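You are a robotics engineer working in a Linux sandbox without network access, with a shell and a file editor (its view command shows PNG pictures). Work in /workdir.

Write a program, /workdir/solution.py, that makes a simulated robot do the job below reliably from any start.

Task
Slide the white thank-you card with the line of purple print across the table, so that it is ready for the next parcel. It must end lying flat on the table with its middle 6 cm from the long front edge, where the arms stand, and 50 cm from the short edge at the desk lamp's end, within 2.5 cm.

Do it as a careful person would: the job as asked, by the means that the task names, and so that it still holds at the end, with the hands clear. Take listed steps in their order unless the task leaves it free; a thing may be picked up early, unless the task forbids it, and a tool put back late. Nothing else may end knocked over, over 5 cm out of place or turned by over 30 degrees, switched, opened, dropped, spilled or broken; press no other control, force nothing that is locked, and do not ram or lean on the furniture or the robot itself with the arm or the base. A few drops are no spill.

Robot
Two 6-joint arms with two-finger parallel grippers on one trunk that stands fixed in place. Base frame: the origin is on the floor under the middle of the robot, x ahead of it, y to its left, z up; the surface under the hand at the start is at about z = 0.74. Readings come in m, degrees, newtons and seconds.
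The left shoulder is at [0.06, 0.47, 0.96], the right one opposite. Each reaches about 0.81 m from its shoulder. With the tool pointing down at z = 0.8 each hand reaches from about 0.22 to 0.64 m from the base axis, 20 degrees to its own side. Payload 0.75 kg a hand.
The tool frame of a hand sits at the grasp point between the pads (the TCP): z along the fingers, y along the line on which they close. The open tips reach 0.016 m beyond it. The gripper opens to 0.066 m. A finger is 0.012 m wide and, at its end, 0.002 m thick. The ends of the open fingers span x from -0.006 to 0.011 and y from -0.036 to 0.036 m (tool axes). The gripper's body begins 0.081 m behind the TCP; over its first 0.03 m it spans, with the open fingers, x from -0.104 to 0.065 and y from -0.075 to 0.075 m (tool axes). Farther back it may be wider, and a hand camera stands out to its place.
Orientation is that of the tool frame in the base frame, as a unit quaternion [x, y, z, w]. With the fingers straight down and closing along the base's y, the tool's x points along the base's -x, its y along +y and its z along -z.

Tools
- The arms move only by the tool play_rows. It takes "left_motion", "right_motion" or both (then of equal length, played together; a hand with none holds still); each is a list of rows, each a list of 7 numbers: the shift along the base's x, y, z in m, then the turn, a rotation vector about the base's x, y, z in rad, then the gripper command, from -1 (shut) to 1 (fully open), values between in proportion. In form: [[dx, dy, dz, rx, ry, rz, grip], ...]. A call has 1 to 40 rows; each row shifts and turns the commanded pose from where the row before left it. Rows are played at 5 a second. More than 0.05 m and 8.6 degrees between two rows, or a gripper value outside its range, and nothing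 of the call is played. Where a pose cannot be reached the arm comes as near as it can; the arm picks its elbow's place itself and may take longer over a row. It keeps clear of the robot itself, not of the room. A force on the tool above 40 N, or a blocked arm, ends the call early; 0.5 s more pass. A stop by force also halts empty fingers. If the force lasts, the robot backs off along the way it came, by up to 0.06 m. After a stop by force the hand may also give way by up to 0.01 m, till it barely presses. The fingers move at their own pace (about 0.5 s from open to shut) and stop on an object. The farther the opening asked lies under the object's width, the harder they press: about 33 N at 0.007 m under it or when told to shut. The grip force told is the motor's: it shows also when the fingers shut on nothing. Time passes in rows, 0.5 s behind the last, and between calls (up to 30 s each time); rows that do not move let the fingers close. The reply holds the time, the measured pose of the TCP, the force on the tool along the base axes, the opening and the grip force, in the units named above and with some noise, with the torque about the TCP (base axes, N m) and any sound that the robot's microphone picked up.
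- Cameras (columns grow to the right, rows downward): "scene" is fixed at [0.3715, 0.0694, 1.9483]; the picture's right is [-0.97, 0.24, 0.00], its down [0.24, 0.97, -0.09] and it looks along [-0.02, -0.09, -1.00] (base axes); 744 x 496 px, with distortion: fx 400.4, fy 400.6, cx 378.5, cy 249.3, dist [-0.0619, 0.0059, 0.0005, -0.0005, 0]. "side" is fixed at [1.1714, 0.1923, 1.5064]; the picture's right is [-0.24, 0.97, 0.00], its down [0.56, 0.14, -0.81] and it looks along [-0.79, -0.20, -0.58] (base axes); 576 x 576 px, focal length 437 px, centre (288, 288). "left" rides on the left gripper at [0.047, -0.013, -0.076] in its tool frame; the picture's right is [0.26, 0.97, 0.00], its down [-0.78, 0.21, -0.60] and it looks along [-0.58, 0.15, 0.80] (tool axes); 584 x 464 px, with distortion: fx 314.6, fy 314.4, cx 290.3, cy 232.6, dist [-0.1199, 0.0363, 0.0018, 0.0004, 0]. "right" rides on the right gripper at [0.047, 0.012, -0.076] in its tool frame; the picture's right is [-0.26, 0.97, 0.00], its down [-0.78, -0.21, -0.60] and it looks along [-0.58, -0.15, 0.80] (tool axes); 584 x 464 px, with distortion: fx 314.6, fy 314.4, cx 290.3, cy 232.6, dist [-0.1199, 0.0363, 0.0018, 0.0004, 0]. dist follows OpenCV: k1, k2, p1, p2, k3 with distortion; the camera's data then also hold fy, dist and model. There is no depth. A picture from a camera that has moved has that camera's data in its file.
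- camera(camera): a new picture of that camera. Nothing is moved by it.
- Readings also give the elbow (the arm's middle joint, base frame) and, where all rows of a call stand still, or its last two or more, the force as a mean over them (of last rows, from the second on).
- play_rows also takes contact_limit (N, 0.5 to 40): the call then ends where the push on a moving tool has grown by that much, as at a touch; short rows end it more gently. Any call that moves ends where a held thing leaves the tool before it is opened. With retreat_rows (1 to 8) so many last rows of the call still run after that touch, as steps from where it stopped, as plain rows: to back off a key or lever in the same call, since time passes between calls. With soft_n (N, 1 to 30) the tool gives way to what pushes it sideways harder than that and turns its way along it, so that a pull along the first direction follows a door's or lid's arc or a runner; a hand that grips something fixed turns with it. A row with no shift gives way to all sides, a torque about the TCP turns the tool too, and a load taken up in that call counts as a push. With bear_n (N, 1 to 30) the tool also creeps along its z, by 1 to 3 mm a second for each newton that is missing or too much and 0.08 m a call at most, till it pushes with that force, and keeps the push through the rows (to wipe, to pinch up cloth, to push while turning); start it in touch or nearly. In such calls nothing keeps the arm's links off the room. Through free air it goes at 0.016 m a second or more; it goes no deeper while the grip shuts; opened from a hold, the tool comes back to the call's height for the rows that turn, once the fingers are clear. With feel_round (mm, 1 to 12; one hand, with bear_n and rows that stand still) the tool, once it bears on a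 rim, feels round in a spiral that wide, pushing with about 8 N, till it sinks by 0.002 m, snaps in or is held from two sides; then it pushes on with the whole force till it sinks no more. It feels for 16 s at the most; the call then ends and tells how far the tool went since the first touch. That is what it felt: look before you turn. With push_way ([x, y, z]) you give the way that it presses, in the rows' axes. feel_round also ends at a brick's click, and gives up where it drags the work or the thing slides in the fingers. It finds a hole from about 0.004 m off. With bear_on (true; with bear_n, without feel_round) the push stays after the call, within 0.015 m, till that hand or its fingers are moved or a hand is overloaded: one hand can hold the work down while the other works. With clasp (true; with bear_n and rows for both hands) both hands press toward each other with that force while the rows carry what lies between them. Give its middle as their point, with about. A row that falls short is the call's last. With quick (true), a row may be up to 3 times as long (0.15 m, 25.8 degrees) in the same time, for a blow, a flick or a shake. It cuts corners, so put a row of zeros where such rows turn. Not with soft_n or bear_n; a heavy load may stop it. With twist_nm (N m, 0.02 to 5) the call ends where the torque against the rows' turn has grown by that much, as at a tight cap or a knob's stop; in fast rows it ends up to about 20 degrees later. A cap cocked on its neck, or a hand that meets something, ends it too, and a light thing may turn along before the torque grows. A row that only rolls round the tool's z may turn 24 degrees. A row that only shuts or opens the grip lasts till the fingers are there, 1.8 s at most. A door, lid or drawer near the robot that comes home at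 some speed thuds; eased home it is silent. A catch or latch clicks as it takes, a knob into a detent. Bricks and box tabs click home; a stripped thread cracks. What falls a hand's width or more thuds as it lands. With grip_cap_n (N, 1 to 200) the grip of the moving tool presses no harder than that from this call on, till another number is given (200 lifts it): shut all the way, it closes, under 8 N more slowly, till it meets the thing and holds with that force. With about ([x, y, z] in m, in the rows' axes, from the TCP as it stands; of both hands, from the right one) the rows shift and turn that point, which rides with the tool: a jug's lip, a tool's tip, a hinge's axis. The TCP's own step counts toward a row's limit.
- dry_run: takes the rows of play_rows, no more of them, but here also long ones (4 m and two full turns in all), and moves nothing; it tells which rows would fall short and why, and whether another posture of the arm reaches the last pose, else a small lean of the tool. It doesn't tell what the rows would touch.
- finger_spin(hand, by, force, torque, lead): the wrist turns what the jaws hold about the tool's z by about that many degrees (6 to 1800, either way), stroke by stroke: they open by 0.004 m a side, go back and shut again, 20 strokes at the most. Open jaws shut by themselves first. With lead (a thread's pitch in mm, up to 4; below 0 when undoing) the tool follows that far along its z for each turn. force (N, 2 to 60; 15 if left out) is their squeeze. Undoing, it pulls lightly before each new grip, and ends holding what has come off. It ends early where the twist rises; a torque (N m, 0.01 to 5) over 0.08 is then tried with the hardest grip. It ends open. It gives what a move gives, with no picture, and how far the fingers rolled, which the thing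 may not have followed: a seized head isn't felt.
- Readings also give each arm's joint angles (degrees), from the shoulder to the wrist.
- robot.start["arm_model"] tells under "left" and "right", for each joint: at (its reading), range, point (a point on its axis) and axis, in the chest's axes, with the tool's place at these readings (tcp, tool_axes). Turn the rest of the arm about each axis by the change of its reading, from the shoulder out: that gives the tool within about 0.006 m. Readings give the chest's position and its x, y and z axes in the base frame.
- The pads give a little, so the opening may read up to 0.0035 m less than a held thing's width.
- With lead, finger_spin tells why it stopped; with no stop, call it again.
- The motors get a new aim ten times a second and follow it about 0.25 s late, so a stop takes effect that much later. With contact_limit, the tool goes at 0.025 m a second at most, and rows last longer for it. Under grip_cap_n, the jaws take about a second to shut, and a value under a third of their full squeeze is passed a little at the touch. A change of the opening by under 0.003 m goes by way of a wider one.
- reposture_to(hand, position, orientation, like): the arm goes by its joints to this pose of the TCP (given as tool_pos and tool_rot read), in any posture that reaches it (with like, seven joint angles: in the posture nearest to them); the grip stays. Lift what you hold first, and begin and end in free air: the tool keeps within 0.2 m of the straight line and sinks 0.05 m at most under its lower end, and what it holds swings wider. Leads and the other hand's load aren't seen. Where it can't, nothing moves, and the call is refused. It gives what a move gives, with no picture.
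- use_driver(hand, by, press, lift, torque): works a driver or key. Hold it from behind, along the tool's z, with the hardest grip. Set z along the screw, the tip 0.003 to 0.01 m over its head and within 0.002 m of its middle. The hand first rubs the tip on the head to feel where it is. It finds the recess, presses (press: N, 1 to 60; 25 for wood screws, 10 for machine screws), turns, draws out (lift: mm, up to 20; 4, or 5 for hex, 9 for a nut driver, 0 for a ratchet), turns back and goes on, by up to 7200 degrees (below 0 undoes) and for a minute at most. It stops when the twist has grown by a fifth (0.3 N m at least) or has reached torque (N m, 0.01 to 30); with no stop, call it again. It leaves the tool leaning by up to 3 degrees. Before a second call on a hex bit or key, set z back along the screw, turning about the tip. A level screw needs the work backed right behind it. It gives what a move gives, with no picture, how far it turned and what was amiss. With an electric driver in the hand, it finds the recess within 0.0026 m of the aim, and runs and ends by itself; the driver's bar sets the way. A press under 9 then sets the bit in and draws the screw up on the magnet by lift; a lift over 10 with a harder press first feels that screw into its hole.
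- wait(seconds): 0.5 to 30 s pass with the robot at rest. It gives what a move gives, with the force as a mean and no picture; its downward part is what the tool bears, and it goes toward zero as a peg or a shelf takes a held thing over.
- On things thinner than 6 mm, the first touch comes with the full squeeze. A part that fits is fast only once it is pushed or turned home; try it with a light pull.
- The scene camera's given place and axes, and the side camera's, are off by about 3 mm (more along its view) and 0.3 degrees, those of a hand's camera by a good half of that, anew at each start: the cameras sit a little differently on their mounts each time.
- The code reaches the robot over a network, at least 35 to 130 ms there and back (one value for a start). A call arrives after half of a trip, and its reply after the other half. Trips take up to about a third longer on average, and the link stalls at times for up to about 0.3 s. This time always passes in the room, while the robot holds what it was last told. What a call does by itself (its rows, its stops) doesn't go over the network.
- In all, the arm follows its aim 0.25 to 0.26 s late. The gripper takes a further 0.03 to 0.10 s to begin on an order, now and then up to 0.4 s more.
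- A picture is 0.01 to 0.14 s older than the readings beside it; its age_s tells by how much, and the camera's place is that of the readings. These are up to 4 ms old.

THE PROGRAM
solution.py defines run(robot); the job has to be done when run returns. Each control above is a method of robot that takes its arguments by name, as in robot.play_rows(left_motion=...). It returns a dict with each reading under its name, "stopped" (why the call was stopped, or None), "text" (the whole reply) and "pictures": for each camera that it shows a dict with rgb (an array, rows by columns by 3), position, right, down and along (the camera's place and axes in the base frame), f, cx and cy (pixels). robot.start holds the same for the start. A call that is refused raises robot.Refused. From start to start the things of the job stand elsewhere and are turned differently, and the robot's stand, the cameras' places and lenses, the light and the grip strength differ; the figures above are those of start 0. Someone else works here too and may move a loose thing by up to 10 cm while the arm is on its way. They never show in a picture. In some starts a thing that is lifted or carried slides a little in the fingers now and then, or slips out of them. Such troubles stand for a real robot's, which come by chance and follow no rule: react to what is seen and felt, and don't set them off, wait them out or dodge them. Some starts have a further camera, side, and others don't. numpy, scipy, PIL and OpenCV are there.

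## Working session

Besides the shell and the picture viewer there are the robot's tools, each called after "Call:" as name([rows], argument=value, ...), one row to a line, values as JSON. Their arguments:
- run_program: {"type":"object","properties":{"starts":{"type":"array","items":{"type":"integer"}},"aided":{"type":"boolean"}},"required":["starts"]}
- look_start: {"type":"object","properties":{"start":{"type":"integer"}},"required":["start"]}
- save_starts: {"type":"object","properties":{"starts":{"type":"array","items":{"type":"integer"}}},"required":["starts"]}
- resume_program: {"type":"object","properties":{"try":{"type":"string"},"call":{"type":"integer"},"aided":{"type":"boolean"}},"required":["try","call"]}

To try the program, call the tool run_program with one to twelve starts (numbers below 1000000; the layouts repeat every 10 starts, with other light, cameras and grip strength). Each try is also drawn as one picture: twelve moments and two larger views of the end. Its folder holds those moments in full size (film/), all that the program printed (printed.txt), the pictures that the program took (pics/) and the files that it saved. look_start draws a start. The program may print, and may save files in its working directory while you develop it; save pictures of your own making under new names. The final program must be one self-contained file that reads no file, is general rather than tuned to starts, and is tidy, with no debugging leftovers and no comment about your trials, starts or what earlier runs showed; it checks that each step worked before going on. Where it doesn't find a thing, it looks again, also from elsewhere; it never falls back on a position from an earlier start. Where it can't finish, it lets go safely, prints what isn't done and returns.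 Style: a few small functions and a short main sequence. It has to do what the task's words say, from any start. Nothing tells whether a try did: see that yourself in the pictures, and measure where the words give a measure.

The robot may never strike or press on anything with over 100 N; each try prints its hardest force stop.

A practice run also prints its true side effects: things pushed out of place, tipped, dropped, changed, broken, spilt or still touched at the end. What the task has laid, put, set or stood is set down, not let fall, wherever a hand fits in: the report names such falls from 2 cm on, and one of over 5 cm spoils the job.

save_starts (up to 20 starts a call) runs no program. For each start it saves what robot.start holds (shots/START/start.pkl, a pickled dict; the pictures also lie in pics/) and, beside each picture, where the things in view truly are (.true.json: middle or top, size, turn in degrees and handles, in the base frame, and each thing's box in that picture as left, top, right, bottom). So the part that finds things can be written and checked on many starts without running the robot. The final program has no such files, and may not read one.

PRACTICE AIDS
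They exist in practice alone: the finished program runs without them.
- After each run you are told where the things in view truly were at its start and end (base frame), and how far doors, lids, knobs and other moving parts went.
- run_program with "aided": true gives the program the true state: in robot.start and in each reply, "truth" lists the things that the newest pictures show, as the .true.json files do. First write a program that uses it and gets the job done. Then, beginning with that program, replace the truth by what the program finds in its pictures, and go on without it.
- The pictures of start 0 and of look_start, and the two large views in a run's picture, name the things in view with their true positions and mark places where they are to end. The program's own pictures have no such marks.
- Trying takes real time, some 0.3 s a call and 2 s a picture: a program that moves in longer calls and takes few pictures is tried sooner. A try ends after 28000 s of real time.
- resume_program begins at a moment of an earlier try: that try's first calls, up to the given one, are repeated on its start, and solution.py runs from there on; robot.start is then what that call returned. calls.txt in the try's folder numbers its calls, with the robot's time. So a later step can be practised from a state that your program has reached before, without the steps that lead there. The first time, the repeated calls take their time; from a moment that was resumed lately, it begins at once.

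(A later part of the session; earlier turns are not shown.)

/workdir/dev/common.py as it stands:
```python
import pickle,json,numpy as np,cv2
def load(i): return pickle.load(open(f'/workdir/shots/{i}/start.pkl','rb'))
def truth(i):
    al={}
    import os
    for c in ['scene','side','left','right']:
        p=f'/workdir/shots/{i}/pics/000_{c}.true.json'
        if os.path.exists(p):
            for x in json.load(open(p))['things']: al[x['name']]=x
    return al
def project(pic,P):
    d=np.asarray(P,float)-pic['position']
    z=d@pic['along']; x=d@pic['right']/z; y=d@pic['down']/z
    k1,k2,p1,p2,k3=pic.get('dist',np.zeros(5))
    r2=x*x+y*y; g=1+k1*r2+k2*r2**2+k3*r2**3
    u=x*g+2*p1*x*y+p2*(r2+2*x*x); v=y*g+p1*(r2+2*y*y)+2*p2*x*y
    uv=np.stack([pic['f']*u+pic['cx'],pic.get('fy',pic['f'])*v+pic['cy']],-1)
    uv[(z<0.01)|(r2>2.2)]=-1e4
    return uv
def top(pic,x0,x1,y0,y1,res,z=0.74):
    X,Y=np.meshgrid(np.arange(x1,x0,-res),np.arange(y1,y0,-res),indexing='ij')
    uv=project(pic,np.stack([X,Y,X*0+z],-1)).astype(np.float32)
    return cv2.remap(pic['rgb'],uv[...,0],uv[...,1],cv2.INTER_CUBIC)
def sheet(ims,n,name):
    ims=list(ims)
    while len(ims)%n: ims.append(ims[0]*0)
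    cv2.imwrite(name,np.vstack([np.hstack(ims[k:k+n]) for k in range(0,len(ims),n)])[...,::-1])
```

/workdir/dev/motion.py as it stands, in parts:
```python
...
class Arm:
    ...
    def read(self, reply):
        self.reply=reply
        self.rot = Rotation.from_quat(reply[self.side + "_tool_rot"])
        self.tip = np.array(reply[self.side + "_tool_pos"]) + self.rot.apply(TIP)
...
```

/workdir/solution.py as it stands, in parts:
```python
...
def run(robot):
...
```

Call:
run_program(starts=[10,11,17,18,19,24], aided=true)

```text
start 10: the program ran to its end; ended at 24 s after 23 calls; force stops 0; side effects: none; picture: runs/007_start10/film.png
truly, at the start (base frame, m): order card middle [0.357, 0.093, 0.74], turned -90.0 degrees; front strip top [0.435, 0.0, 0.74], turned -90.0 degrees; printed pumpkin middle [0.605, 0.18, 0.767], turned -90.0 degrees; bat charm middle [0.591, 0.102, 0.741], turned -80.0 degrees; rose charm middle [0.585, 0.055, 0.741], turned -50.0 degrees; spider charm middle [0.589, -0.045, 0.741], turned -102.0 degrees; ghost charm middle [0.591, -0.235, 0.741], turned -72.0 degrees; postal scale tare button middle [0.614, 0.295, 0.759], slid to -0.0 (shut 0.0, open 0.002); small ghost figurine middle [0.649, 0.237, 0.769], turned -78.0 degrees; moon charm middle [0.597, 0.003, 0.741], turned -110.0 degrees; marker pen middle [0.643, 0.056, 0.749], turned 4.0 degrees; candle charm middle [0.644, -0.241, 0.741], turned -120.0 degrees; rubber stamp middle [0.69, -0.09, 0.779], turned -90.0 degrees; marker pen cap middle [0.647, 0.002, 0.749], turned 4.0 degrees; key of the turntable middle [0.605, -0.35, 0.757], slid to -0.0 (shut 0.0, open 0.002); broken-off print support middle [0.704, 0.19, 0.749], turned -90.0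 degrees
truly, at the end (base frame, m): order card middle [0.362, -0.061, 0.74], turned -89.0 degrees; front strip top [0.435, 0.0, 0.74], turned -90.0 degrees; power key of the postal scale middle [0.614, 0.405, 0.759], slid to -0.0 (shut 0.0, open 0.002); ghost charm middle [0.591, -0.235, 0.741], turned -72.0 degrees; key of the turntable middle [0.605, -0.35, 0.757], slid to -0.0 (shut 0.0, open 0.002); postal scale tare button middle [0.614, 0.295, 0.759], slid to -0.0 (shut 0.0, open 0.002); small coffin box lid middle [0.635, 0.511, 0.772], turned -90.0 degrees; small coffin box middle [0.635, 0.511, 0.755], turned -90.0 degrees
truly, parts that move: postal scale tare button slides from 0 (shut) to 2 (open) mm: -0 at the start, -0 to -0 on the way, -0 at the end; key of the turntable slides from 0 (shut) to 2 (open) mm: -0 at the start, -0 to -0 on the way, -0 at the end; power key of the postal scale slides from 0 (shut) to 2 (open) mm: -0 at the start, -0 to -0 on the way, -0 at the end; turntable plate turns from 0 (shut) to 360 (open) degrees: -0 at the start, -0 to -0 on the way, -0 at the end
left L 0.468 [4.5, 4.8, 3.5, 3.8, 4.5, 4.5, 3.2, 0.1, 0.2] tip 0.7394 aim 0.7240 off [-14. -28.] F [-1.7, 1.4, 17.2]
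slid lag [ 5.  4. 13.] off [-13. -25.] err [6. 7.] -89.0 F [-7.9, 18.8, 12.6] q5 47.6
final err [2. 9.] -89.0

start 11: the program ran to its end; ended at 21 s after 21 calls; force stops 0; side effects: none; picture: runs/007_start11/film.png
truly, at the start (base frame, m): order card middle [0.519, -0.039, 0.74], turned -90.0 degrees; front strip top [0.435, -0.05, 0.74], turned -90.0 degrees; printed pumpkin middle [0.605, 0.13, 0.767], turned -90.0 degrees; bat charm middle [0.591, 0.052, 0.741], turned -80.0 degrees; rose charm middle [0.585, 0.005, 0.741], turned -50.0 degrees; ghost charm middle [0.591, -0.285, 0.741], turned -72.0 degrees; postal scale tare button middle [0.614, 0.245, 0.759], slid to -0.0 (shut 0.0, open 0.002); key of the turntable middle [0.605, -0.4, 0.757], slid to -0.0 (shut 0.0, open 0.002); small ghost figurine middle [0.649, 0.187, 0.769], turned -78.0 degrees; moon charm middle [0.597, -0.047, 0.741], turned -110.0 degrees; marker pen middle [0.643, 0.006, 0.749], turned 4.0 degrees; candle charm middle [0.644, -0.291, 0.741], turned -120.0 degrees; spider charm middle [0.589, -0.095, 0.741], turned -102.0 degrees; power key of the postal scale middle [0.614, 0.355, 0.759], slid to -0.0 (shut 0.0, open 0.002); broken-off print support middle [0.704, 0.14, 0.749], turned -90.0 degrees; marker pen cap middle [0.647, -0.048, 0.749], turned 4.0 degrees
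truly, at the end (base frame, m): order card middle [0.368, -0.116, 0.74], turned -92.0 degrees; front strip top [0.435, -0.05, 0.74], turned -90.0 degrees; power key of the postal scale middle [0.614, 0.355, 0.759], slid to -0.0 (shut 0.0, open 0.002); ghost charm middle [0.591, -0.285, 0.741], turned -72.0 degrees; small coffin box lid middle [0.635, 0.461, 0.772], turned -90.0 degrees; key of the turntable middle [0.605, -0.4, 0.757], slid to -0.0 (shut 0.0, open 0.002); small coffin box middle [0.635, 0.461, 0.755], turned -90.0 degrees; postal scale tare button middle [0.614, 0.245, 0.759], slid to -0.0 (shut 0.0, open 0.002); right dust flap of the large white mailer box middle [0.637, 0.623, 0.844], turned to 125.0 degrees (shut 0.0, open 200.0)
truly, parts that move: postal scale tare button slides from 0 (shut) to 2 (open) mm: -0 at the start, -0 to -0 on the way, -0 at the end; key of the turntable slides from 0 (shut) to 2 (open) mm: -0 at the start, -0 to -0 on the way, -0 at the end; power key of the postal scale slides from 0 (shut) to 2 (open) mm: -0 at the start, -0 to -0 on the way, -0 at the end; turntable plate turns from 0 (shut) to 360 (open) degrees: -0 at the start, -0 to -0 on the way, -0 at the end; right dust flap of the large white mailer box turns from 0 (shut) to 200 (open) degrees: 125 at the start, 125 to 125 on the way, 125 at the end; print key of the label printer slides from 0 (shut) to 2 (open) mm: -0 at the start, -0 to -0 on the way, -0 at the end
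right L 0.622 [4.5, 4.0, 1.6, 3.7, 2.6, 0.3, 0.1] tip 0.7430 aim 0.7320 off [9. 6.] F [-15.1, -13.9, 13.0]
slid lag [9. 3. 8.] off [14. 10.] err [13.  7.] -92.0 F [13.0, 10.4, 5.2] q5 45.6
final err [8. 4.] -92.0

start 17: the program ran to its end; ended at 22 s after 22 calls; force stops 0; side effects: none; picture: runs/007_start17/film.png
truly, at the start (base frame, m): order card middle [0.564, -0.047, 0.74], turned -90.0 degrees; front strip top [0.535, -0.05, 0.74], turned -90.0 degrees; ghost charm middle [0.691, -0.285, 0.741], turned -72.0 degrees; key of the turntable middle [0.705, -0.4, 0.757], slid to -0.0 (shut 0.0, open 0.002); candle charm middle [0.744, -0.291, 0.741], turned -120.0 degrees; spider charm middle [0.689, -0.095, 0.741], turned -102.0 degrees; turntable plate middle [0.8, -0.4, 0.771], turned to -0.0 degrees (shut 0.0, open 360.0); display turntable middle [0.782, -0.4, 0.753], turned -90.0 degrees; rubber stamp middle [0.79, -0.14, 0.779], turned -90.0 degrees; ink pad middle [0.819, -0.258, 0.747], turned -90.0 degrees; moon charm middle [0.697, -0.047, 0.741], turned -110.0 degrees; printed pumpkin middle [0.705, 0.13, 0.767], turned -90.0 degrees; bat charm middle [0.691, 0.052, 0.741], turned -80.0 degrees; rose charm middle [0.685, 0.005, 0.741], turned -50.0 degrees; marker pen cap middle [0.747, -0.048, 0.749], turned 4.0 degrees; postal scale tare button middle [0.714, 0.245, 0.759], slid to -0.0 (shut 0.0, open 0.002)
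truly, at the end (base frame, m): order card middle [0.466, -0.113, 0.74], turned -90.0 degrees; front strip top [0.535, -0.05, 0.74], turned -90.0 degrees
truly, parts that move: key of the turntable slides from 0 (shut) to 2 (open) mm: -0 at the start, -0 to -0 on the way, -0 at the end; turntable plate turns from 0 (shut) to 360 (open) degrees: -0 at the start, -0 to -0 on the way, -0 at the end; postal scale tare button slides from 0 (shut) to 2 (open) mm: -0 at the start, -0 to -0 on the way, -0 at the end; ink pad lid turns from 0 (shut) to 180 (open) degrees: 180 at the start, 180 to 180 on the way, 180 at the end
right L 0.679 [3.2, 4.9, 4.9, 2.9, 5.2, 3.4, -0.2, 0.4] tip 0.7350 aim 0.7280 off [ -8. -14.] F [-15.9, -14.0, 11.3]
slid lag [ 7.  0. 12.] off [-4. -3.] err [11. 11.] -90.0 F [0.6, -1.9, 7.0] q5 61.8
final err [6. 7.] -90.0

start 18: the program ran to its end; ended at 34 s after 35 calls; force stops 0; side effects: none; picture: runs/007_start18/film.png
truly, at the start (base frame, m): order card middle [0.571, 0.013, 0.74], turned -90.0 degrees; front strip top [0.535, 0.05, 0.74], turned -90.0 degrees; ghost charm middle [0.691, -0.185, 0.741], turned -72.0 degrees; bat charm middle [0.691, 0.152, 0.741], turned -80.0 degrees; printed pumpkin middle [0.705, 0.23, 0.767], turned -90.0 degrees; rose charm middle [0.685, 0.105, 0.741], turned -50.0 degrees; key of the turntable middle [0.705, -0.3, 0.757], slid to -0.0 (shut 0.0, open 0.002); moon charm middle [0.697, 0.053, 0.741], turned -110.0 degrees
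truly, at the end (base frame, m): order card middle [0.464, -0.011, 0.74], turned -88.0 degrees; front strip top [0.535, 0.05, 0.74], turned -90.0 degrees
truly, parts that move: key of the turntable slides from 0 (shut) to 2 (open) mm: -0 at the start, -0 to -0 on the way, -0 at the end; postal scale tare button slides from 0 (shut) to 2 (open) mm: -0 at the start, -0 to -0 on the way, -0 at the end
moved [0.576 0.099]
left L 0.613 [3.6, 3.0, 3.2, 4.3, 3.5, 3.3, 0.9, 0.3] tip 0.7362 aim 0.7280 off [ 17. -22.] F [-10.3, 7.7, 9.5]
slid lag [5. 6. 8.] off [ 21. -19.] err [9. 8.] -88.0 F [-6.8, 12.1, 7.9] q5 46.5
final err [4. 9.] -88.0

start 19: the program ran to its end; ended at 36 s after 36 calls; force stops 0; side effects: none; picture: runs/007_start19/film.png
truly, at the start (base frame, m): order card middle [0.536, 0.17, 0.74], turned -90.0 degrees; front strip top [0.485, 0.05, 0.74], turned -90.0 degrees; postal scale tare button middle [0.664, 0.345, 0.759], slid to -0.0 (shut 0.0, open 0.002); printed pumpkin middle [0.655, 0.23, 0.767], turned -90.0 degrees; small ghost figurine middle [0.699, 0.287, 0.769], turned -78.0 degrees; power key of the postal scale middle [0.664, 0.455, 0.759], slid to -0.0 (shut 0.0, open 0.002); bat charm middle [0.641, 0.152, 0.741], turned -80.0 degrees; ghost charm middle [0.641, -0.185, 0.741], turned -72.0 degrees; spider charm middle [0.639, 0.005, 0.741], turned -102.0 degrees; postal scale middle [0.75, 0.4, 0.749], turned -90.0 degrees; rose charm middle [0.635, 0.105, 0.741], turned -50.0 degrees; broken-off print support middle [0.754, 0.24, 0.749], turned -90.0 degrees; small coffin box lid middle [0.685, 0.561, 0.772], turned -90.0 degrees; scrap tin middle [0.77, 0.24, 0.765], turned -90.0 degrees; marker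 pen middle [0.693, 0.106, 0.749], turned 4.0 degrees; broken-off print support middle [0.77, 0.24, 0.749], turned -90.0 degrees
truly, at the end (base frame, m): order card middle [0.422, -0.008, 0.74], turned -91.0 degrees; front strip top [0.485, 0.05, 0.74], turned -90.0 degrees; postal scale tare button middle [0.664, 0.345, 0.759], slid to -0.0 (shut 0.0, open 0.002); power key of the postal scale middle [0.664, 0.455, 0.759], slid to -0.0 (shut 0.0, open 0.002)
truly, parts that move: postal scale tare button slides from 0 (shut) to 2 (open) mm: -0 at the start, -0 to -0 on the way, -0 at the end; power key of the postal scale slides from 0 (shut) to 2 (open) mm: -0 at the start, -0 to -0 on the way, -0 at the end; key of the turntable slides from 0 (shut) to 2 (open) mm: -0 at the start, -0 to -0 on the way, -0 at the end; turntable plate turns from 0 (shut) to 360 (open) degrees: -0 at the start, -0 to -0 on the way, -0 at the end
moved [0.546 0.255]
left L 0.535 [4.6, 3.1, 5.6, 3.4, 4.0, 3.7, 1.9, 0.2, 0.1] tip 0.7395 aim 0.7240 off [-5. -6.] F [-12.7, 4.7, 16.4]
slid lag [13.  4. 17.] off [ 3. -0.] err [20. 10.] -91.0 F [-10.0, 20.6, 16.5] q5 47.5
final err [12. 12.] -91.0

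start 24: the program ran to its end; ended at 23 s after 21 calls; force stops 0; side effects: none; picture: runs/007_start24/film.png
truly, at the start (base frame, m): order card middle [0.511, 0.063, 0.74], turned -90.0 degrees; front strip top [0.435, 0.0, 0.74], turned -90.0 degrees; ghost charm middle [0.591, -0.235, 0.741], turned -72.0 degrees; spider charm middle [0.589, -0.045, 0.741], turned -102.0 degrees; key of the turntable middle [0.605, -0.35, 0.757], slid to -0.0 (shut 0.0, open 0.002); candle charm middle [0.644, -0.241, 0.741], turned -120.0 degrees; moon charm middle [0.597, 0.003, 0.741], turned -110.0 degrees; rubber stamp middle [0.69, -0.09, 0.779], turned -90.0 degrees; rose charm middle [0.585, 0.055, 0.741], turned -50.0 degrees; marker pen cap middle [0.647, 0.002, 0.749], turned 4.0 degrees; ink pad middle [0.719, -0.208, 0.747], turned -90.0 degrees; printed pumpkin middle [0.605, 0.18, 0.767], turned -90.0 degrees; bat charm middle [0.591, 0.102, 0.741], turned -80.0 degrees; turntable plate middle [0.7, -0.35, 0.771], turned to -0.0 degrees (shut 0.0, open 360.0); display turntable middle [0.682, -0.35, 0.753], turned -90.0 degrees; marker pen middle [0.643, 0.056, 0.749], turned 4.0 degrees
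truly, at the end (base frame, m): order card middle [0.366, -0.057, 0.74], turned -89.0 degrees; front strip top [0.435, 0.0, 0.74], turned -90.0 degrees; power key of the postal scale middle [0.614, 0.405, 0.759], slid to -0.0 (shut 0.0, open 0.002); ghost charm middle [0.591, -0.235, 0.741], turned -72.0 degrees; key of the turntable middle [0.605, -0.35, 0.757], slid to -0.0 (shut 0.0, open 0.002); postal scale tare button middle [0.614, 0.295, 0.759], slid to -0.0 (shut 0.0, open 0.002); small coffin box lid middle [0.635, 0.511, 0.772], turned -90.0 degrees; small coffin box middle [0.635, 0.511, 0.755], turned -90.0 degrees
truly, parts that move: key of the turntable slides from 0 (shut) to 2 (open) mm: -0 at the start, -0 to -0 on the way, -0 at the end; turntable plate turns from 0 (shut) to 360 (open) degrees: -0 at the start, -0 to -0 on the way, -0 at the end; power key of the postal scale slides from 0 (shut) to 2 (open) mm: -0 at the start, -0 to -0 on the way, -0 at the end; postal scale tare button slides from 0 (shut) to 2 (open) mm: -0 at the start, -0 to -0 on the way, -0 at the end
left L 0.585 [0.5, 3.6, 4.0, 4.7, 5.9, 0.4, 0.0] tip 0.7392 aim 0.7320 off [ 13. -26.] F [-10.9, 9.4, 8.6]
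slid lag [4. 7. 6.] off [ 20. -24.] err [11.  9.] -89.0 F [-9.6, 20.5, 6.2] q5 51.1
final err [ 6. 13.] -89.0
```

```bash
cd /workdir/dev && cat > vis.py <<'EOF'
import cv2
import numpy as np
from scipy import ndimage
TABLE_Z = 0.74

def project(pic, points):
    """Pixels of base-frame points; points that the lens cannot see get pixels off the picture."""
    rel = points - pic["position"]
    depth = np.maximum(rel @ pic["along"], 1e-3)
    x, y = rel @ pic["right"] / depth, rel @ pic["down"] / depth
    k1, k2, p1, p2, k3 = pic.get("dist", np.zeros(5))
    r2 = x * x + y * y
    radial = 1 + r2 * (k1 + r2 * (k2 + r2 * k3))
    u = pic["f"] * (x * radial + 2 * p1 * x * y + p2 * (r2 + 2 * x * x)) + pic["cx"]
    v = pic.get("fy", pic["f"]) * (y * radial + p1 * (r2 + 2 * y * y) + 2 * p2 * x * y) + pic["cy"]
    return np.where(r2 < 2.5, u, -9).astype(np.float32), np.where(r2 < 2.5, v, -9).astype(np.float32)


def top_view(pic, low, high, cell, height=TABLE_Z):
    """The picture laid onto the table (rows along x, columns along y), and which cells it covers."""
    shape = np.ceil((np.asarray(high) - low) / cell).astype(int)
    x, y = (np.mgrid[:2 * shape[0], :2 * shape[1]] - 0.5) * cell / 2
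    u, v = project(pic, np.dstack([x + low[0], y + low[1], np.full_like(x, height)]))
    rows, cols = pic["rgb"].shape[:2]
    inside = (u >= 1) & (u < cols - 2) & (v >= 1) & (v < rows - 2)
    fine = cv2.remap(pic["rgb"].astype(np.float32), u, v, cv2.INTER_LINEAR, borderMode=cv2.BORDER_REPLICATE)
    view = cv2.resize(fine, (int(shape[1]), int(shape[0])), interpolation=cv2.INTER_AREA)
    return view, inside[::2, ::2] & inside[1::2, 1::2]


def rim_points(view, seen, axis):
    """Cells where a darker background gives way to a broad stretch of white table along the axis."""
    grey = ndimage.gaussian_filter(view.mean(2), 0.7)
    white = np.percentile(grey[seen], 90)
    pale = seen & (grey > 0.55 * white) & (view.min(2) > 0.62 * view.max(2))
    rise = np.gradient(grey, axis=axis)
    broad = np.roll(ndimage.minimum_filter1d(pale, 15, axis), -10, axis)
    outside, inside = np.roll(grey, 5, axis), np.roll(grey, -4, axis)
    steepest = rise == ndimage.maximum_filter1d(rise, 7, axis)
    return np.argwhere(steepest & broad & (outside < 0.75 * inside) & ndimage.minimum_filter1d(seen, 13, axis))


def best_line(points, normals, band):
    """Among lines with the given normals, the one that most points lie on: its normal and those points."""
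    best = normals[0], points[:0]
    for normal in normals if len(points) else []:
        offsets = points @ normal
        order = np.sort(offsets)
        start = order[np.argmax(np.searchsorted(order, order + band) - np.arange(len(order)))]
        on_line = (offsets >= start) & (offsets <= start + band)
        if on_line.sum() > len(best[1]):
            best = normal, points[on_line]
    return best


def find_goal(pic, dbg=None):
    low, cell = np.array([0.1, -1.0]), 0.002
    view, seen = top_view(pic, low, (1.0, 0.7), cell)
    angles = np.radians(np.arange(-25, 25.1, 0.25))
    _, front = best_line(low + cell * rim_points(view, seen, 0), np.c_[np.cos(angles), np.sin(angles)], 0.006)
    if len(front) * cell < 0.25:
        return None
    slope = np.polyfit(front[:, 1], front[:, 0], 1)[0]
    inward = np.array([1, -slope]) / np.hypot(1, slope)
    leftward = np.array([-inward[1], inward[0]])
    front_at = np.mean(front @ inward)
    points = low + cell * rim_points(view, seen, 1)
    depth = points @ inward - front_at
    beyond = points @ leftward < np.percentile(front @ leftward, 3) + 0.01
    _, end = best_line(points[beyond & (depth > 0) & (depth < 0.45)], [leftward], 0.006)
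    if dbg is not None: dbg.update(front=len(front)*cell,end=len(end)*cell,ang=np.degrees(slope),view=view,pts=points,endp=end,frontp=front,low=low)
    if len(end) * cell < 0.08:
        return None
    return (front_at + 0.06) * inward + (np.mean(end @ leftward) + 0.5) * leftward
EOF
cat > e.py <<'EOF'
from common import load,truth
from vis import *
import os,time
S=sorted(int(x) for x in os.listdir('/workdir/shots'))
for cam in ['scene','side']:
    E=[];out=[]
    for i in S:
        s=load(i); g=np.array(truth(i)['front strip']['top'][:2])+[-0.075,-0.07]
        if cam not in s['pictures']: continue
        d={}; r=find_goal(s['pictures'][cam],d)
        if r is None: out.append((i,None,d.get('front'),d.get('end'))); continue
        e=(r-g)*1000; E.append(e)
        if np.linalg.norm(e)>12 or d['end']<0.12: out.append((i,e.round().tolist(),round(d['front'],2),round(d['end'],2),round(d['ang'],2)))
    E=np.array(E); print(cam,len(E),'median',np.median(E,0),'std',E.std(0)); print(out)
EOF
time python3 e.py
```

```text
scene 58 median [-2.11715064  2.17607845] std [5.16557449 4.46948126]
[(21, [-12.0, 4.0], 1.05, 0.23, np.float64(-0.05)), (26, [-8.0, 13.0], 1.0, 0.26, np.float64(0.14)), (28, [1.0, 13.0], 1.1, 0.27, np.float64(-0.07)), (34, None, 0.904, 0.06), (39, None, 0.838, 0.02), (52051, [-16.0, 5.0], 1.02, 0.35, np.float64(0.0)), (52054, [-12.0, 10.0], 0.92, 0.3, np.float64(-0.01))]
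side 59 median [2.77101001 1.21777147] std [4.46440604 4.92066136]
[(1, [6.0, 16.0], 1.29, 0.45, np.float64(-0.01)), (2, [11.0, 7.0], 1.25, 0.37, np.float64(0.23)), (11, [10.0, 21.0], 1.17, 0.38, np.float64(0.06)), (15, [-4.0, 15.0], 0.9, 0.22, np.float64(0.21)), (39, None, 0.894, 0.0), (1040, [8.0, 9.0], 1.02, 0.35, np.float64(0.02)), (52057, [2.0, 3.0], 1.16, 0.11, np.float64(0.16))]
real	0m25.534s
user	0m21.685s
sys	0m4.733s
```

```bash
cd /workdir/dev && cat > f.py <<'EOF'
from common import load,truth,sheet
from vis import *
ims=[]
for i,cam in [(34,'scene'),(39,'scene'),(39,'side'),(52051,'scene')]:
    d={}; p=load(i)['pictures'][cam]; find_goal(p,d); v=np.clip(d['view'],0,255).astype(np.uint8)
    _,seen=top_view(p,d['low'],(1,0.7),0.002); v[~seen]=(0,0,80)
    for k,col in(('pts',(0,255,0)),('frontp',(0,0,255)),('endp',(255,0,0))):
        q=((d[k]-d['low'])/0.002).round().astype(int); v[q[:,0],q[:,1]]=col
    ims.append(cv2.resize(v[::-1,::-1],None,fx=.75,fy=.75,interpolation=cv2.INTER_AREA))
sheet(ims,2,'/workdir/pics/f.png')
EOF
python3 f.py
```

```text
(no output)
```

View /workdir/pics/f.png

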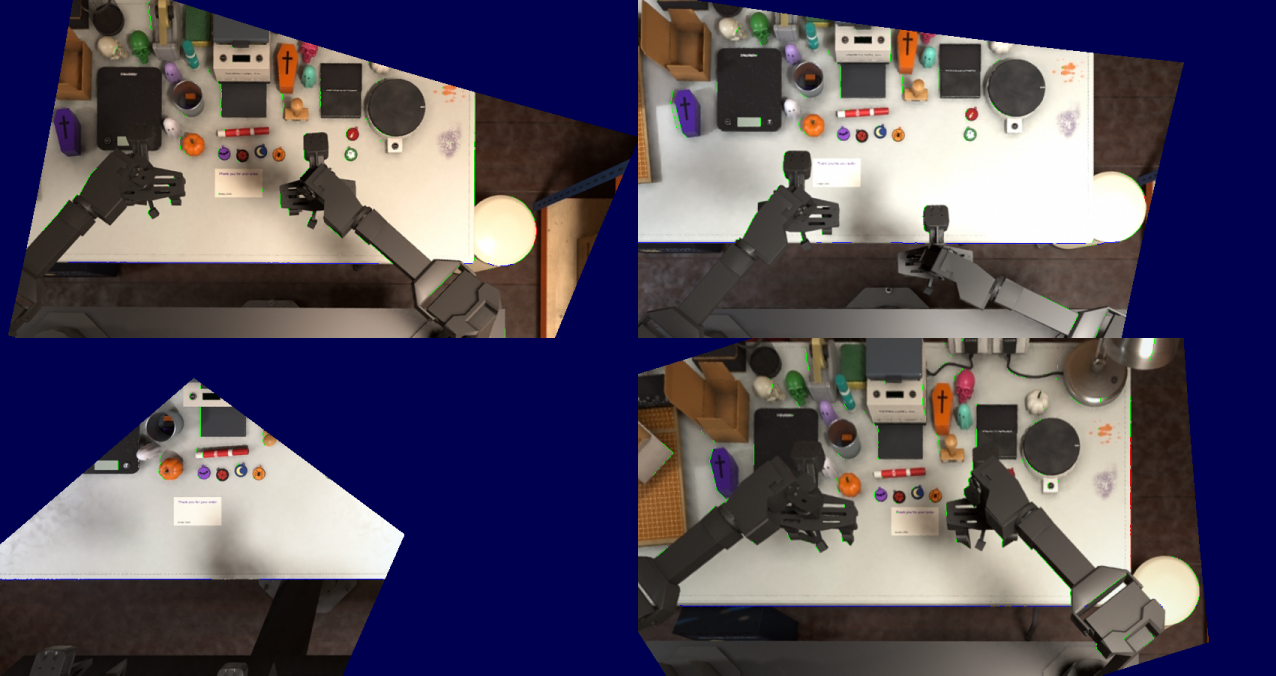

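```bash
cd /workdir/dev && sed -i 's|beyond = points @ leftward < np.percentile(front @ leftward, 3) + 0.01|beyond = points @ leftward < np.sort(front @ leftward)[round(0.12 / cell)]|' vis.py && cat >> vis.py <<'EOF'


CELL = 0.002
HALF_CARD = (0.0635, 0.038)

def card_cues(view, seen):
    """Maps of faint sharp edges (as cos and sin of twice their angle), purple ink and any ink on pale ground."""
    log = np.log(view + 8)
    ground = cv2.morphologyEx(view, cv2.MORPH_CLOSE, np.ones((4, 4)))
    grey = ground.mean(2)
    pale = seen & (grey > 0.25 * np.percentile(grey[seen], 90)) & (ground.min(2) > 0.55 * ground.max(2))
    pale &= grey > 0.55 * ndimage.maximum_filter(grey, 5)
    pale = ndimage.binary_erosion(pale, iterations=2)
    if pale.sum() < 500:
        return None

    def weigh(strength, floor):
        noise = np.median(np.abs(strength[pale]))
        return (pale * np.clip(strength / (floor + 3 * noise) - 0.5, 0, 1)).astype(np.float32)

    def detail(image, width):
        return image - cv2.GaussianBlur(image, (0, 0), width)

    gx, gy = (detail(cv2.Sobel(log, -1, *order) / 8, 2.0) for order in ((0, 1), (1, 0)))
    edge = ((gx + 1j * gy) ** 2).mean(2)
    edge = np.exp(1j * np.angle(edge)) * weigh(np.sqrt(np.abs(edge)), 0.002)
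    purple = weigh(detail(log @ np.float32([0.5, -1, 0.5]), 4.0), 0.004)
    ink = weigh(np.log(grey + 8) - np.log(view.mean(2) + 8), 0.03)
    return edge.real.astype(np.float32), edge.imag.astype(np.float32), purple, ink


def card_pattern(turn, scale):
    """What each cue map should hold around the middle of a card that is turned and scaled so."""
    x, y = np.mgrid[-45:46, -45:46] * CELL / scale
    u, v = x * np.cos(turn) + y * np.sin(turn), y * np.cos(turn) - x * np.sin(turn)

    def stripe(offset, width):
        return np.exp(-0.5 * (offset / width) ** 2)

    def print_line(start, end, level):
        return ((u > start) & (u < end)) * (stripe(v - level, 0.003) - stripe(v - level, 0.009) / 3)

    rim = (stripe(abs(u) - HALF_CARD[0], 0.0025) * (abs(v) < HALF_CARD[1])
           - stripe(abs(v) - HALF_CARD[1], 0.0025) * (abs(u) < HALF_CARD[0]))
    return (rim * np.cos(2 * turn), rim * np.sin(2 * turn),
            3 * print_line(-0.052, 0.052, 0.0245), 2 * print_line(-0.051, -0.018, -0.0305))


def best_match(cues, turns, scales, dbg=None):
    best = (-np.inf,)
    for turn in turns:
        for scale in scales:
            fit = sum(cv2.filter2D(cue, -1, np.float32(part), borderType=cv2.BORDER_CONSTANT)
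                      for cue, part in zip(cues, card_pattern(turn, scale))) / scale
            if dbg is not None: dbg['max']=np.maximum(dbg.get('max',fit),fit)
            best = max(best, (fit.max(), np.unravel_index(fit.argmax(), fit.shape), turn, scale))
    return best


def find_card(pic, low, high, height=TABLE_Z, scales=(1.0,), dbg=None):
    view, seen = top_view(pic, low, high, CELL, height)
    if seen.sum() < 500: return None
    cues = card_cues(view, seen)
    if cues is None: return None
    _, _, turn, _ = best_match(cues, np.radians(np.arange(0, 360, 6)), [1.0], dbg)
    score, cell, turn, scale = best_match(cues, turn + np.radians(np.arange(-4.5, 5, 1.5)), scales)
    if dbg is not None: dbg.update(view=view,cues=cues,cell=cell)
    return score, low + CELL * np.array(cell), turn, scale
EOF
cat > g.py <<'EOF'
from common import load,truth
from vis import *
import os,time,sys,pickle,glob
from multiprocessing import Pool
cv2.setNumThreads(1)
def cases(kind):
    S=sorted(int(x) for x in os.listdir('/workdir/shots'))
    if kind in('scene','side'):
        for i in S:
            s=load(i)
            if kind in s['pictures']: yield f'{i}{kind}',s['pictures'][kind],np.array(truth(i)['order card']['centre'][:2]),None
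    else:
        for f in sorted(glob.glob('/workdir/runs/*/log.pkl')):
            log=pickle.load(open(f,'rb'))
            for e in log:
                if len(e)!=4: continue
                tag,k,q,tip=e
                c=[t for t in q.get('truth',[]) if t['name']=='order card']
                if (kind=='hand')==(k in('left','right')): yield f.split('/')[3][:3]+f.split('/')[3][9:]+tag,q['pictures'][k],np.array(c[0]['centre'][:2]) if c else None,tip
def one(a):
    name,p,c,tip=a; d={}; t=time.time()
    if tip is None: low,high,h,sc=np.array([0.2,-0.55]),np.array([0.8,0.55]),0.74,(1.0,)
    else: low,high,h,sc=tip[:2]-0.18,tip[:2]+0.18,(tip[2] if tip[2]<0.76 else 0.74),np.arange(0.8,1.21,0.05)
    r=find_card(p,low,high,h,sc,d)
    if r is None: return name,None
    m=d['max']; X,Y=np.mgrid[:m.shape[0],:m.shape[1]]*CELL
    fa=m.max() if c is None else m[np.hypot(X+low[0]-c[0],Y+low[1]-c[1])>0.14].max()
    pos=r[1] if tip is None else tip[:2]+(r[1]-tip[:2])/r[3]
    return name,round(float(r[0])),round(float(fa)),None if c is None else ((pos-c)*1000).round().astype(int).tolist(),round(np.degrees(r[2])),round(float(r[3]),2),round(time.time()-t,1)
if __name__=='__main__':
  for kind in sys.argv[1:]:
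    with Pool(2) as P: R=P.map(one,list(cases(kind)))
    if kind in('scene','side'):
        R.sort(key=lambda r:r[1]); print(kind,'low',R[:7]); print('false',sorted(r[2] for r in R)[-8:],'median',R[len(R)//2][1]); print('bad',[r for r in R if np.hypot(*r[3])>20])
    else:
        for r in R: print(*r)
EOF
time OMP_NUM_THREADS=1 python3 g.py scene side hand fixed
```

```text
scene low [('5scene', 272, 272, [318, -322], 270, 1.0, 1.9), ('10scene', 288, 288, [367, -309], 270, 1.0, 1.9), ('0scene', 355, 313, [3, -11], 272, 1.0, 1.9), ('30scene', 362, 308, [11, -3], 270, 1.0, 1.9), ('21scene', 432, 318, [-3, 1], 270, 1.0, 1.9), ('52058scene', 444, 221, [-5, 1], 270, 1.0, 1.9), ('26scene', 483, 361, [-5, 6], 270, 1.0, 1.9)]
false [335, 348, 348, 361, 380, 384, 401, 427] median 737
bad [('5scene', 272, 272, [318, -322], 270, 1.0, 1.9), ('10scene', 288, 288, [367, -309], 270, 1.0, 1.9)]
side low [('32side', 348, 348, [270, 51], 270, 1.0, 1.8), ('22side', 386, 385, [268, 53], 92, 1.0, 1.8), ('25side', 395, 291, [-2, -6], 270, 1.0, 1.9), ('20side', 493, 334, [-1, -3], 270, 1.0, 1.8), ('21side', 520, 387, [3, -3], 270, 1.0, 1.8), ('1040side', 555, 358, [3, 3], 270, 1.0, 1.9), ('30side', 560, 310, [-9, -5], 270, 1.0, 1.9)]
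false [348, 358, 385, 387, 389, 391, 401, 622] median 722
bad [('32side', 348, 348, [270, 51], 270, 1.0, 1.8), ('22side', 386, 385, [268, 53], 92, 1.0, 1.8), ('52056side', 623, 622, [259, 64], 268, 1.0, 1.8)]
00710hover 434 126 [-4, 12] 267 1.0 0.9
00710touch 157 99 [0, 8] 268 1.0 0.9
00710slid 130 97 [17, -69] 99 1.1 0.9
00710after 395 139 [-2, 14] 268 1.0 0.9
00711hover 570 95 [5, 10] 270 1.0 0.9
00711touch 242 138 [-3, 10] 270 1.0 0.9
00711slid 204 96 [-2, 10] 267 1.0 0.9
00711after 449 125 [5, 8] 267 1.0 0.9
00717hover 581 165 [-8, -6] 273 0.9 0.9
00717touch 223 107 [-2, -3] 273 0.95 0.9
00717slid 186 105 [0, -9] 272 1.0 0.9
00717after 551 146 [-2, -12] 272 1.0 0.9
00718hover 633 101 [-5, 13] 270 0.9 0.9
00718touch 156 151 [10, -196] 286 1.0 0.9
00718hover 394 84 [-1, 10] 273 0.9 0.9
00718touch 159 132 [8, -69] 291 1.1 0.9
00718slid 134 110 [-68, -129] 290 0.9 0.9
00718after 398 130 [-1, 14] 273 0.95 0.9
00719hover 552 121 [2, -3] 268 1.0 0.9
00719touch 223 146 [0, -4] 270 1.0 0.9
00719hover 450 106 [1, 0] 268 0.95 0.9
00719touch 195 138 [1, -2] 268 0.95 0.9
00719slid 148 141 [-3, -6] 268 0.95 0.9
00719after 431 148 [3, -8] 268 1.0 0.9
00724hover 451 107 [1, 2] 268 1.0 0.9
00724touch 233 121 [1, 0] 268 1.0 0.9
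00724slid 123 109 [4, -73] 106 1.1 0.9
00724after 470 145 [3, 3] 268 1.0 0.9
00710parked 360 286 [5, -3] 270 1.0 1.9
00710end 402 293 [6, -5] 272 1.0 1.8
00711parked 784 277 [-7, -3] 270 1.0 1.8
00711end 798 275 [-8, -2] 267 1.0 1.8
00717parked 741 329 [-2, 5] 270 1.0 1.8
00717end 768 307 [-2, 7] 270 1.0 1.8
00718parked 604 235 [-3, 1] 270 1.0 1.8
00718end 552 238 [-2, 1] 273 1.0 1.8
00719parked 810 289 [0, 4] 270 1.0 1.8
00719end 686 283 [0, 6] 268 1.0 1.8
00724parked 785 253 [3, 1] 270 1.0 1.8
00724end 736 257 [2, -1] 272 1.0 1.8
real	2m22.867s
user	4m24.769s
sys	0m3.102s
```

```bash
cd /workdir/dev && cat > h.py <<'EOF'
from common import sheet
from g import *
want=sys.argv[1:]; ims=[]
for kind in('scene','side','hand','fixed'):
    for name,p,c,tip in cases(kind):
        if name not in want: continue
        d={}
        if tip is None: low,high,h,sc=c-[0.1,0.2],c+[0.3,0.2],0.74,(1.0,)
        else: low,high,h,sc=tip[:2]-0.1,tip[:2]+0.1,(tip[2] if tip[2]<0.76 else 0.74),np.arange(0.8,1.21,0.05)
        find_card(p,low,high,h,sc,d); q=d['cues']
        a=np.clip(d['view'],0,255).astype(np.uint8); b=(np.dstack([np.clip(q[2],0,1),np.hypot(q[0],q[1]),np.clip(q[3],0,1)]).clip(0,1)*255).astype(np.uint8)
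        for im in(a,b): ims.append(cv2.resize(np.ascontiguousarray(im[::-1,::-1]),(330,330),interpolation=cv2.INTER_NEAREST))
        cv2.putText(ims[-1],name,(5,15),0,.5,(255,255,0),1)
sheet(ims,4,'/workdir/pics/h.png')
EOF
python3 h.py 5scene 52056side 32side 00710slid 00724slid 00718slid
```

```text
(no output)
```

View /workdir/pics/h.png

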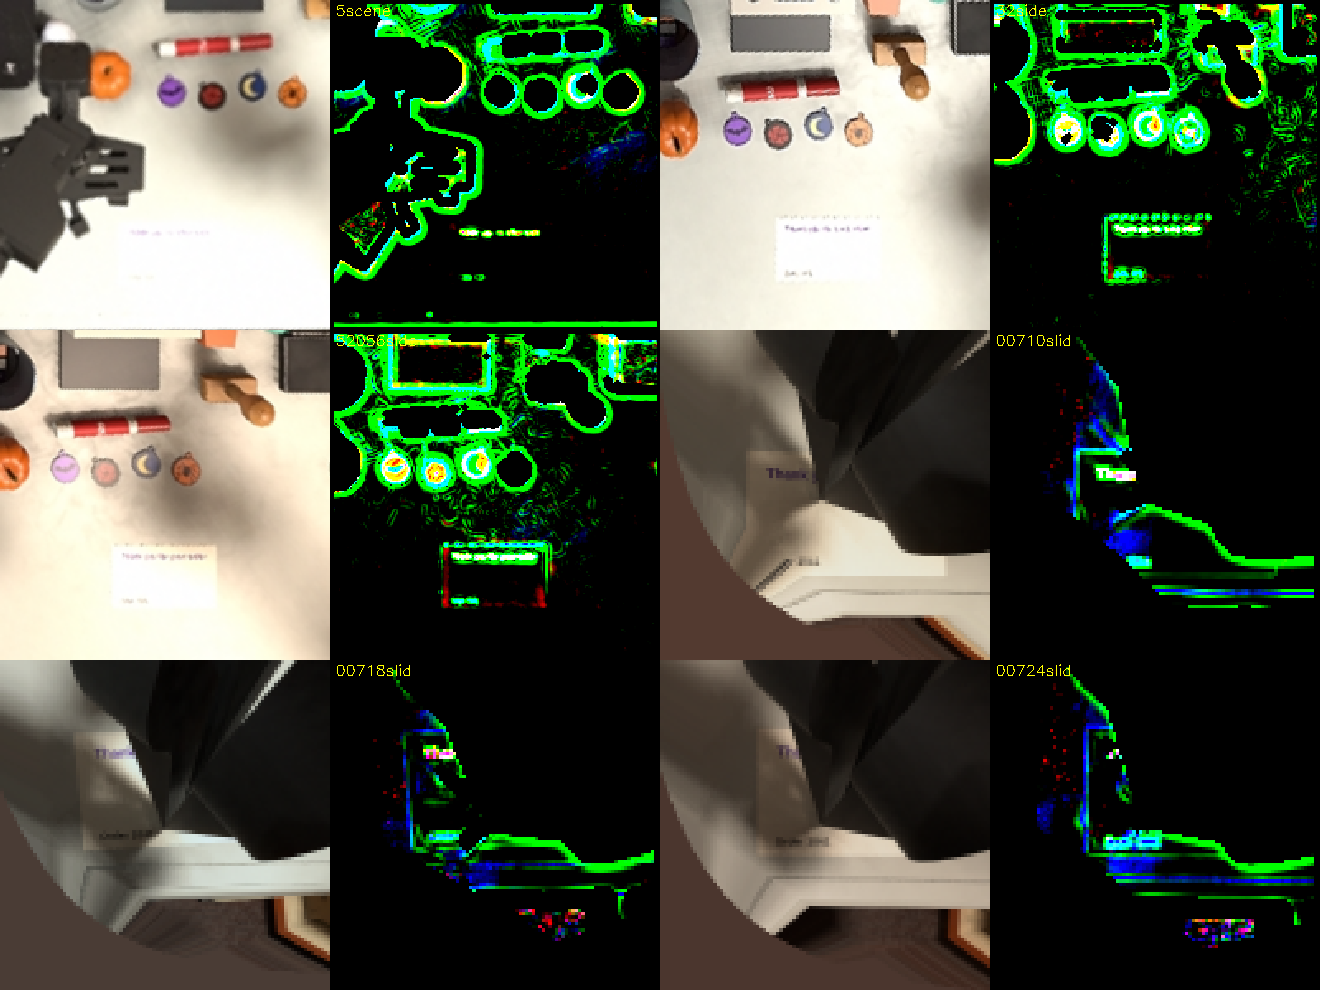

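```bash
cd /workdir/dev && cat > i.py <<'EOF'
from common import *
from scipy.spatial.transform import Rotation as R
import os,glob
S=sorted(int(x) for x in os.listdir('/workdir/shots'))
A=[]
for i in S:
    s=load(i); p=s['pictures']['left']; r=R.from_quat(s['left_tool_rot']).inv()
    A.append([*r.apply(p['position']-s['left_tool_pos']),*r.apply(p['along']),p['f'],p['cx'],p['cy'],*p['rgb'].shape[:2]])
A=np.array(A); np.set_printoptions(precision=3,suppress=True,linewidth=200); print(A.min(0));print(A.max(0))
ims=[]
W=np.array([[0.009,0,0.016],[0.012,0.022,0.0],[0.018,0.045,-0.012],[0.018,0.045,-0.04],[0.02,0,-0.05],[0.018,-0.045,-0.04],[0.018,-0.045,-0.012],[0.012,-0.022,0.0]])
for run in('007_start10','007_start11','007_start17','007_start19'):
    for tag,k,q,tip in pickle.load(open(f'/workdir/runs/{run}/log.pkl','rb')):
        if tag=='after':
            p=q['pictures'][k]; im=p['rgb'].copy()
            # tool pose from the camera's mount
            s=load(int(run[9:])); p0=s['pictures'][k]; r0=R.from_quat(s[k+'_tool_rot']).as_matrix()
            C0=np.c_[p0['right'],p0['down'],p0['along']]; C=np.c_[p['right'],p['down'],p['along']]
            Rt=C@C0.T@r0; T=tip-Rt@[0.008,0,0.016]
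            uv=project(p,T+W@Rt.T); cv2.polylines(im,[uv.astype(np.int32)],True,(255,0,0),1); ims.append(cv2.resize(im,None,fx=.65,fy=.65,interpolation=cv2.INTER_AREA))
sheet(ims,4,'/workdir/pics/i.png')
EOF
python3 i.py
```

```text
[  0.046  -0.013  -0.076  -0.579   0.151   0.801 314.6   290.3   232.6   464.    584.   ]
[  0.048  -0.012  -0.075  -0.574   0.156   0.804 314.6   290.3   232.6   464.    584.   ]
```

View /workdir/pics/i.png

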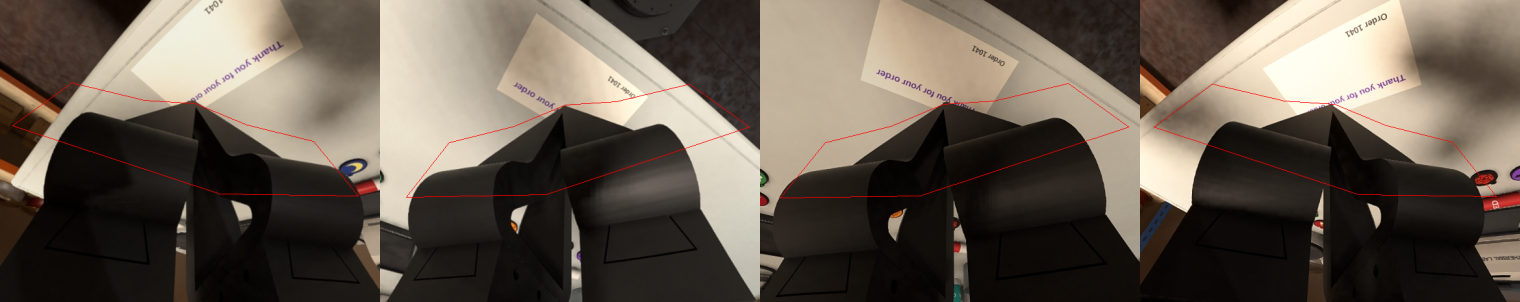

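```bash
cd /workdir/dev && python3 - <<'EOF'
s=open('vis.py').read()
a=s.index('def card_cues'); b=s.index('def card_pattern')
s=s[:a]+'''SHUT_FINGERS = np.array([(301, 153), (422, 236), (505, 255), (550, 295), (584, 400), (584, 464),
                         (0, 464), (90, 310), (120, 208), (155, 178), (198, 189)])

def mask_fingers(pic, side):
    outline = SHUT_FINGERS if side == "left" else SHUT_FINGERS * (-1, 1) + (2 * pic["cx"], 0)
    clear = cv2.fillPoly(np.ones(pic["rgb"].shape[:2], np.uint8), [np.int32(outline)], 0)
    return dict(pic, clear=clear)

def card_cues(view, seen, dimmest):
    """Maps of faint sharp edges (cos and sin of twice their angle), purple ink, any ink, and what is not paper."""
    log = np.log(view + 8)
    ground = cv2.morphologyEx(view, cv2.MORPH_CLOSE, np.ones((5, 5)))
    grey = ground.mean(2)
    pale = seen & (grey > dimmest * np.percentile(grey[seen], 90)) & (ground.min(2) > 0.55 * ground.max(2))
    other = seen & ~pale
    pale = ndimage.binary_erosion(seen, iterations=1) & ~ndimage.binary_dilation(other, iterations=3)
    if pale.sum() < 200:
        return None

    def weigh(strength, floor):
        noise = np.median(np.abs(strength[pale]))
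        return pale * np.clip(strength / (floor + 3 * noise) - 0.5, 0, 1)

    def detail(image, width):
        weight = ndimage.gaussian_filter(np.float32(pale), width) + 1e-6
        return image - ndimage.gaussian_filter(image * pale, width) / weight

    slopes = [detail(cv2.Sobel(c, -1, 0, 1) + 1j * cv2.Sobel(c, -1, 1, 0), 1.5) / 8 for c in cv2.split(log)]
    edge = np.mean(np.square(slopes), axis=0)
    edge = np.exp(1j * np.angle(edge)) * weigh(np.sqrt(np.abs(edge)), 0.002)
    purple = weigh(detail(log @ np.float32([0.5, -1, 0.5]), 4.0), 0.004)
    ink = weigh(np.log(grey + 8) - np.log(view.mean(2) + 8), 0.05)
    return np.float32([edge.real, edge.imag, purple, ink, other])


'''+s[b:]
s=s.replace("2 * print_line(-0.051, -0.018, -0.0305))","2 * print_line(-0.051, -0.018, -0.0305),\n            -0.5 * (abs(u) < HALF_CARD[0] - 0.006) * (abs(v) < HALF_CARD[1] - 0.006))")
s=s.replace("cues = card_cues(view, seen)","cues = card_cues(view, seen, 0.12 if 'clear' in pic else 0.4)")
s=s.replace("""    fine = cv2.remap""","""    if "clear" in pic:
        inside &= cv2.remap(pic["clear"], u, v, cv2.INTER_NEAREST) > 0
    fine = cv2.remap""")
open('vis.py','w').write(s)
s=open('g.py').read()
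s=s.replace("q['pictures'][k],np.array","(mask_fingers(q['pictures'][k],k) if kind=='hand' else q['pictures'][k]),np.array")
s=s.replace("        for r in R: print(*r)","        print(' | '.join(' '.join(map(str,r[:-1])) for r in R))")
open('g.py','w').write(s)
EOF
time OMP_NUM_THREADS=1 python3 g.py scene side hand fixed; python3 h.py 5scene 32side 00710slid 00724slid 00718slid 00711slid
```

```text
scene low [('10scene', 167, 163, [5, -23], 272, 1.0, 2.3), ('5scene', 193, 187, [-20, -470], 40, 1.0, 2.3), ('0scene', 339, 148, [3, -11], 272, 1.0, 2.4), ('30scene', 360, 163, [11, -3], 270, 1.0, 2.2), ('21scene', 366, 252, [-3, 1], 270, 1.0, 2.3), ('26scene', 421, 178, [-5, 6], 270, 1.0, 2.3), ('52058scene', 443, 158, [-5, 1], 270, 1.0, 2.3)]
false [193, 203, 243, 252, 259, 271, 370, 401] median 751
bad [('10scene', 167, 163, [5, -23], 272, 1.0, 2.3), ('5scene', 193, 187, [-20, -470], 40, 1.0, 2.3)]
side low [('32side', 320, 287, [-2, -3], 270, 1.0, 2.3), ('22side', 357, 350, [270, 53], 92, 1.0, 2.3), ('25side', 383, 163, [-2, -6], 270, 1.0, 2.3), ('20side', 455, 291, [-1, -3], 270, 1.0, 2.3), ('21side', 526, 503, [3, -3], 270, 1.0, 2.3), ('0side', 540, 252, [3, -1], 270, 1.0, 2.4), ('30side', 554, 278, [-7, -5], 272, 1.0, 2.3)]
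false [287, 291, 295, 317, 350, 363, 503, 585] median 716
bad [('22side', 357, 350, [270, 53], 92, 1.0, 2.3), ('52056side', 595, 585, [259, 66], 268, 1.0, 2.3)]
00710hover 466 217 [-3, 10] 268 0.95 | 00710touch 198 46 [0, 10] 267 1.0 | 00710slid 159 64 [0, 11] 268 0.95 | 00710after 404 127 [-2, 14] 268 1.0 | 00711hover 533 58 [3, 8] 268 1.05 | 00711touch 311 125 [-3, 8] 270 1.0 | 00711slid 220 92 [-2, 10] 267 1.0 | 00711after 437 286 [5, 8] 267 1.0 | 00717hover 589 81 [-8, -6] 273 0.9 | 00717touch 281 152 [-2, -3] 273 0.95 | 00717slid 240 132 [0, -9] 272 1.0 | 00717after 565 257 [-2, -12] 272 1.0 | 00718hover 644 78 [-5, 13] 270 0.9 | 00718touch 161 160 [12, -196] 286 1.0 | 00718hover 440 61 [-1, 12] 273 0.9 | 00718touch 242 47 [1, 13] 272 0.9 | 00718slid 175 20 [-109, 4] 270 0.8 | 00718after 440 111 [-1, 14] 273 0.95 | 00719hover 560 75 [2, -3] 268 1.0 | 00719touch 256 83 [2, -3] 268 0.95 | 00719hover 489 115 [1, 0] 268 0.95 | 00719touch 242 85 [-2, -2] 268 0.95 | 00719slid 192 105 [-3, -6] 268 0.95 | 00719after 454 258 [3, -8] 268 1.0 | 00724hover 476 52 [1, 2] 268 1.0 | 00724touch 270 41 [-1, 0] 267 1.0 | 00724slid 141 48 [-9, -4] 267 1.15 | 00724after 502 297 [3, 3] 268 1.0
00710parked 348 144 [5, -3] 270 1.0 | 00710end 391 143 [6, -5] 272 1.0 | 00711parked 802 114 [-7, -3] 270 1.0 | 00711end 749 115 [-8, -2] 267 1.0 | 00717parked 756 123 [0, 5] 270 1.0 | 00717end 802 117 [-2, 7] 270 1.0 | 00718parked 591 166 [-3, 1] 270 1.0 | 00718end 533 139 [-2, 1] 272 1.0 | 00719parked 792 199 [0, 4] 270 1.0 | 00719end 673 164 [0, 6] 268 1.0 | 00724parked 781 121 [3, 1] 270 1.0 | 00724end 753 116 [2, -1] 272 1.0
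real	2m58.290s
user	5m27.600s
sys	0m3.378s
```

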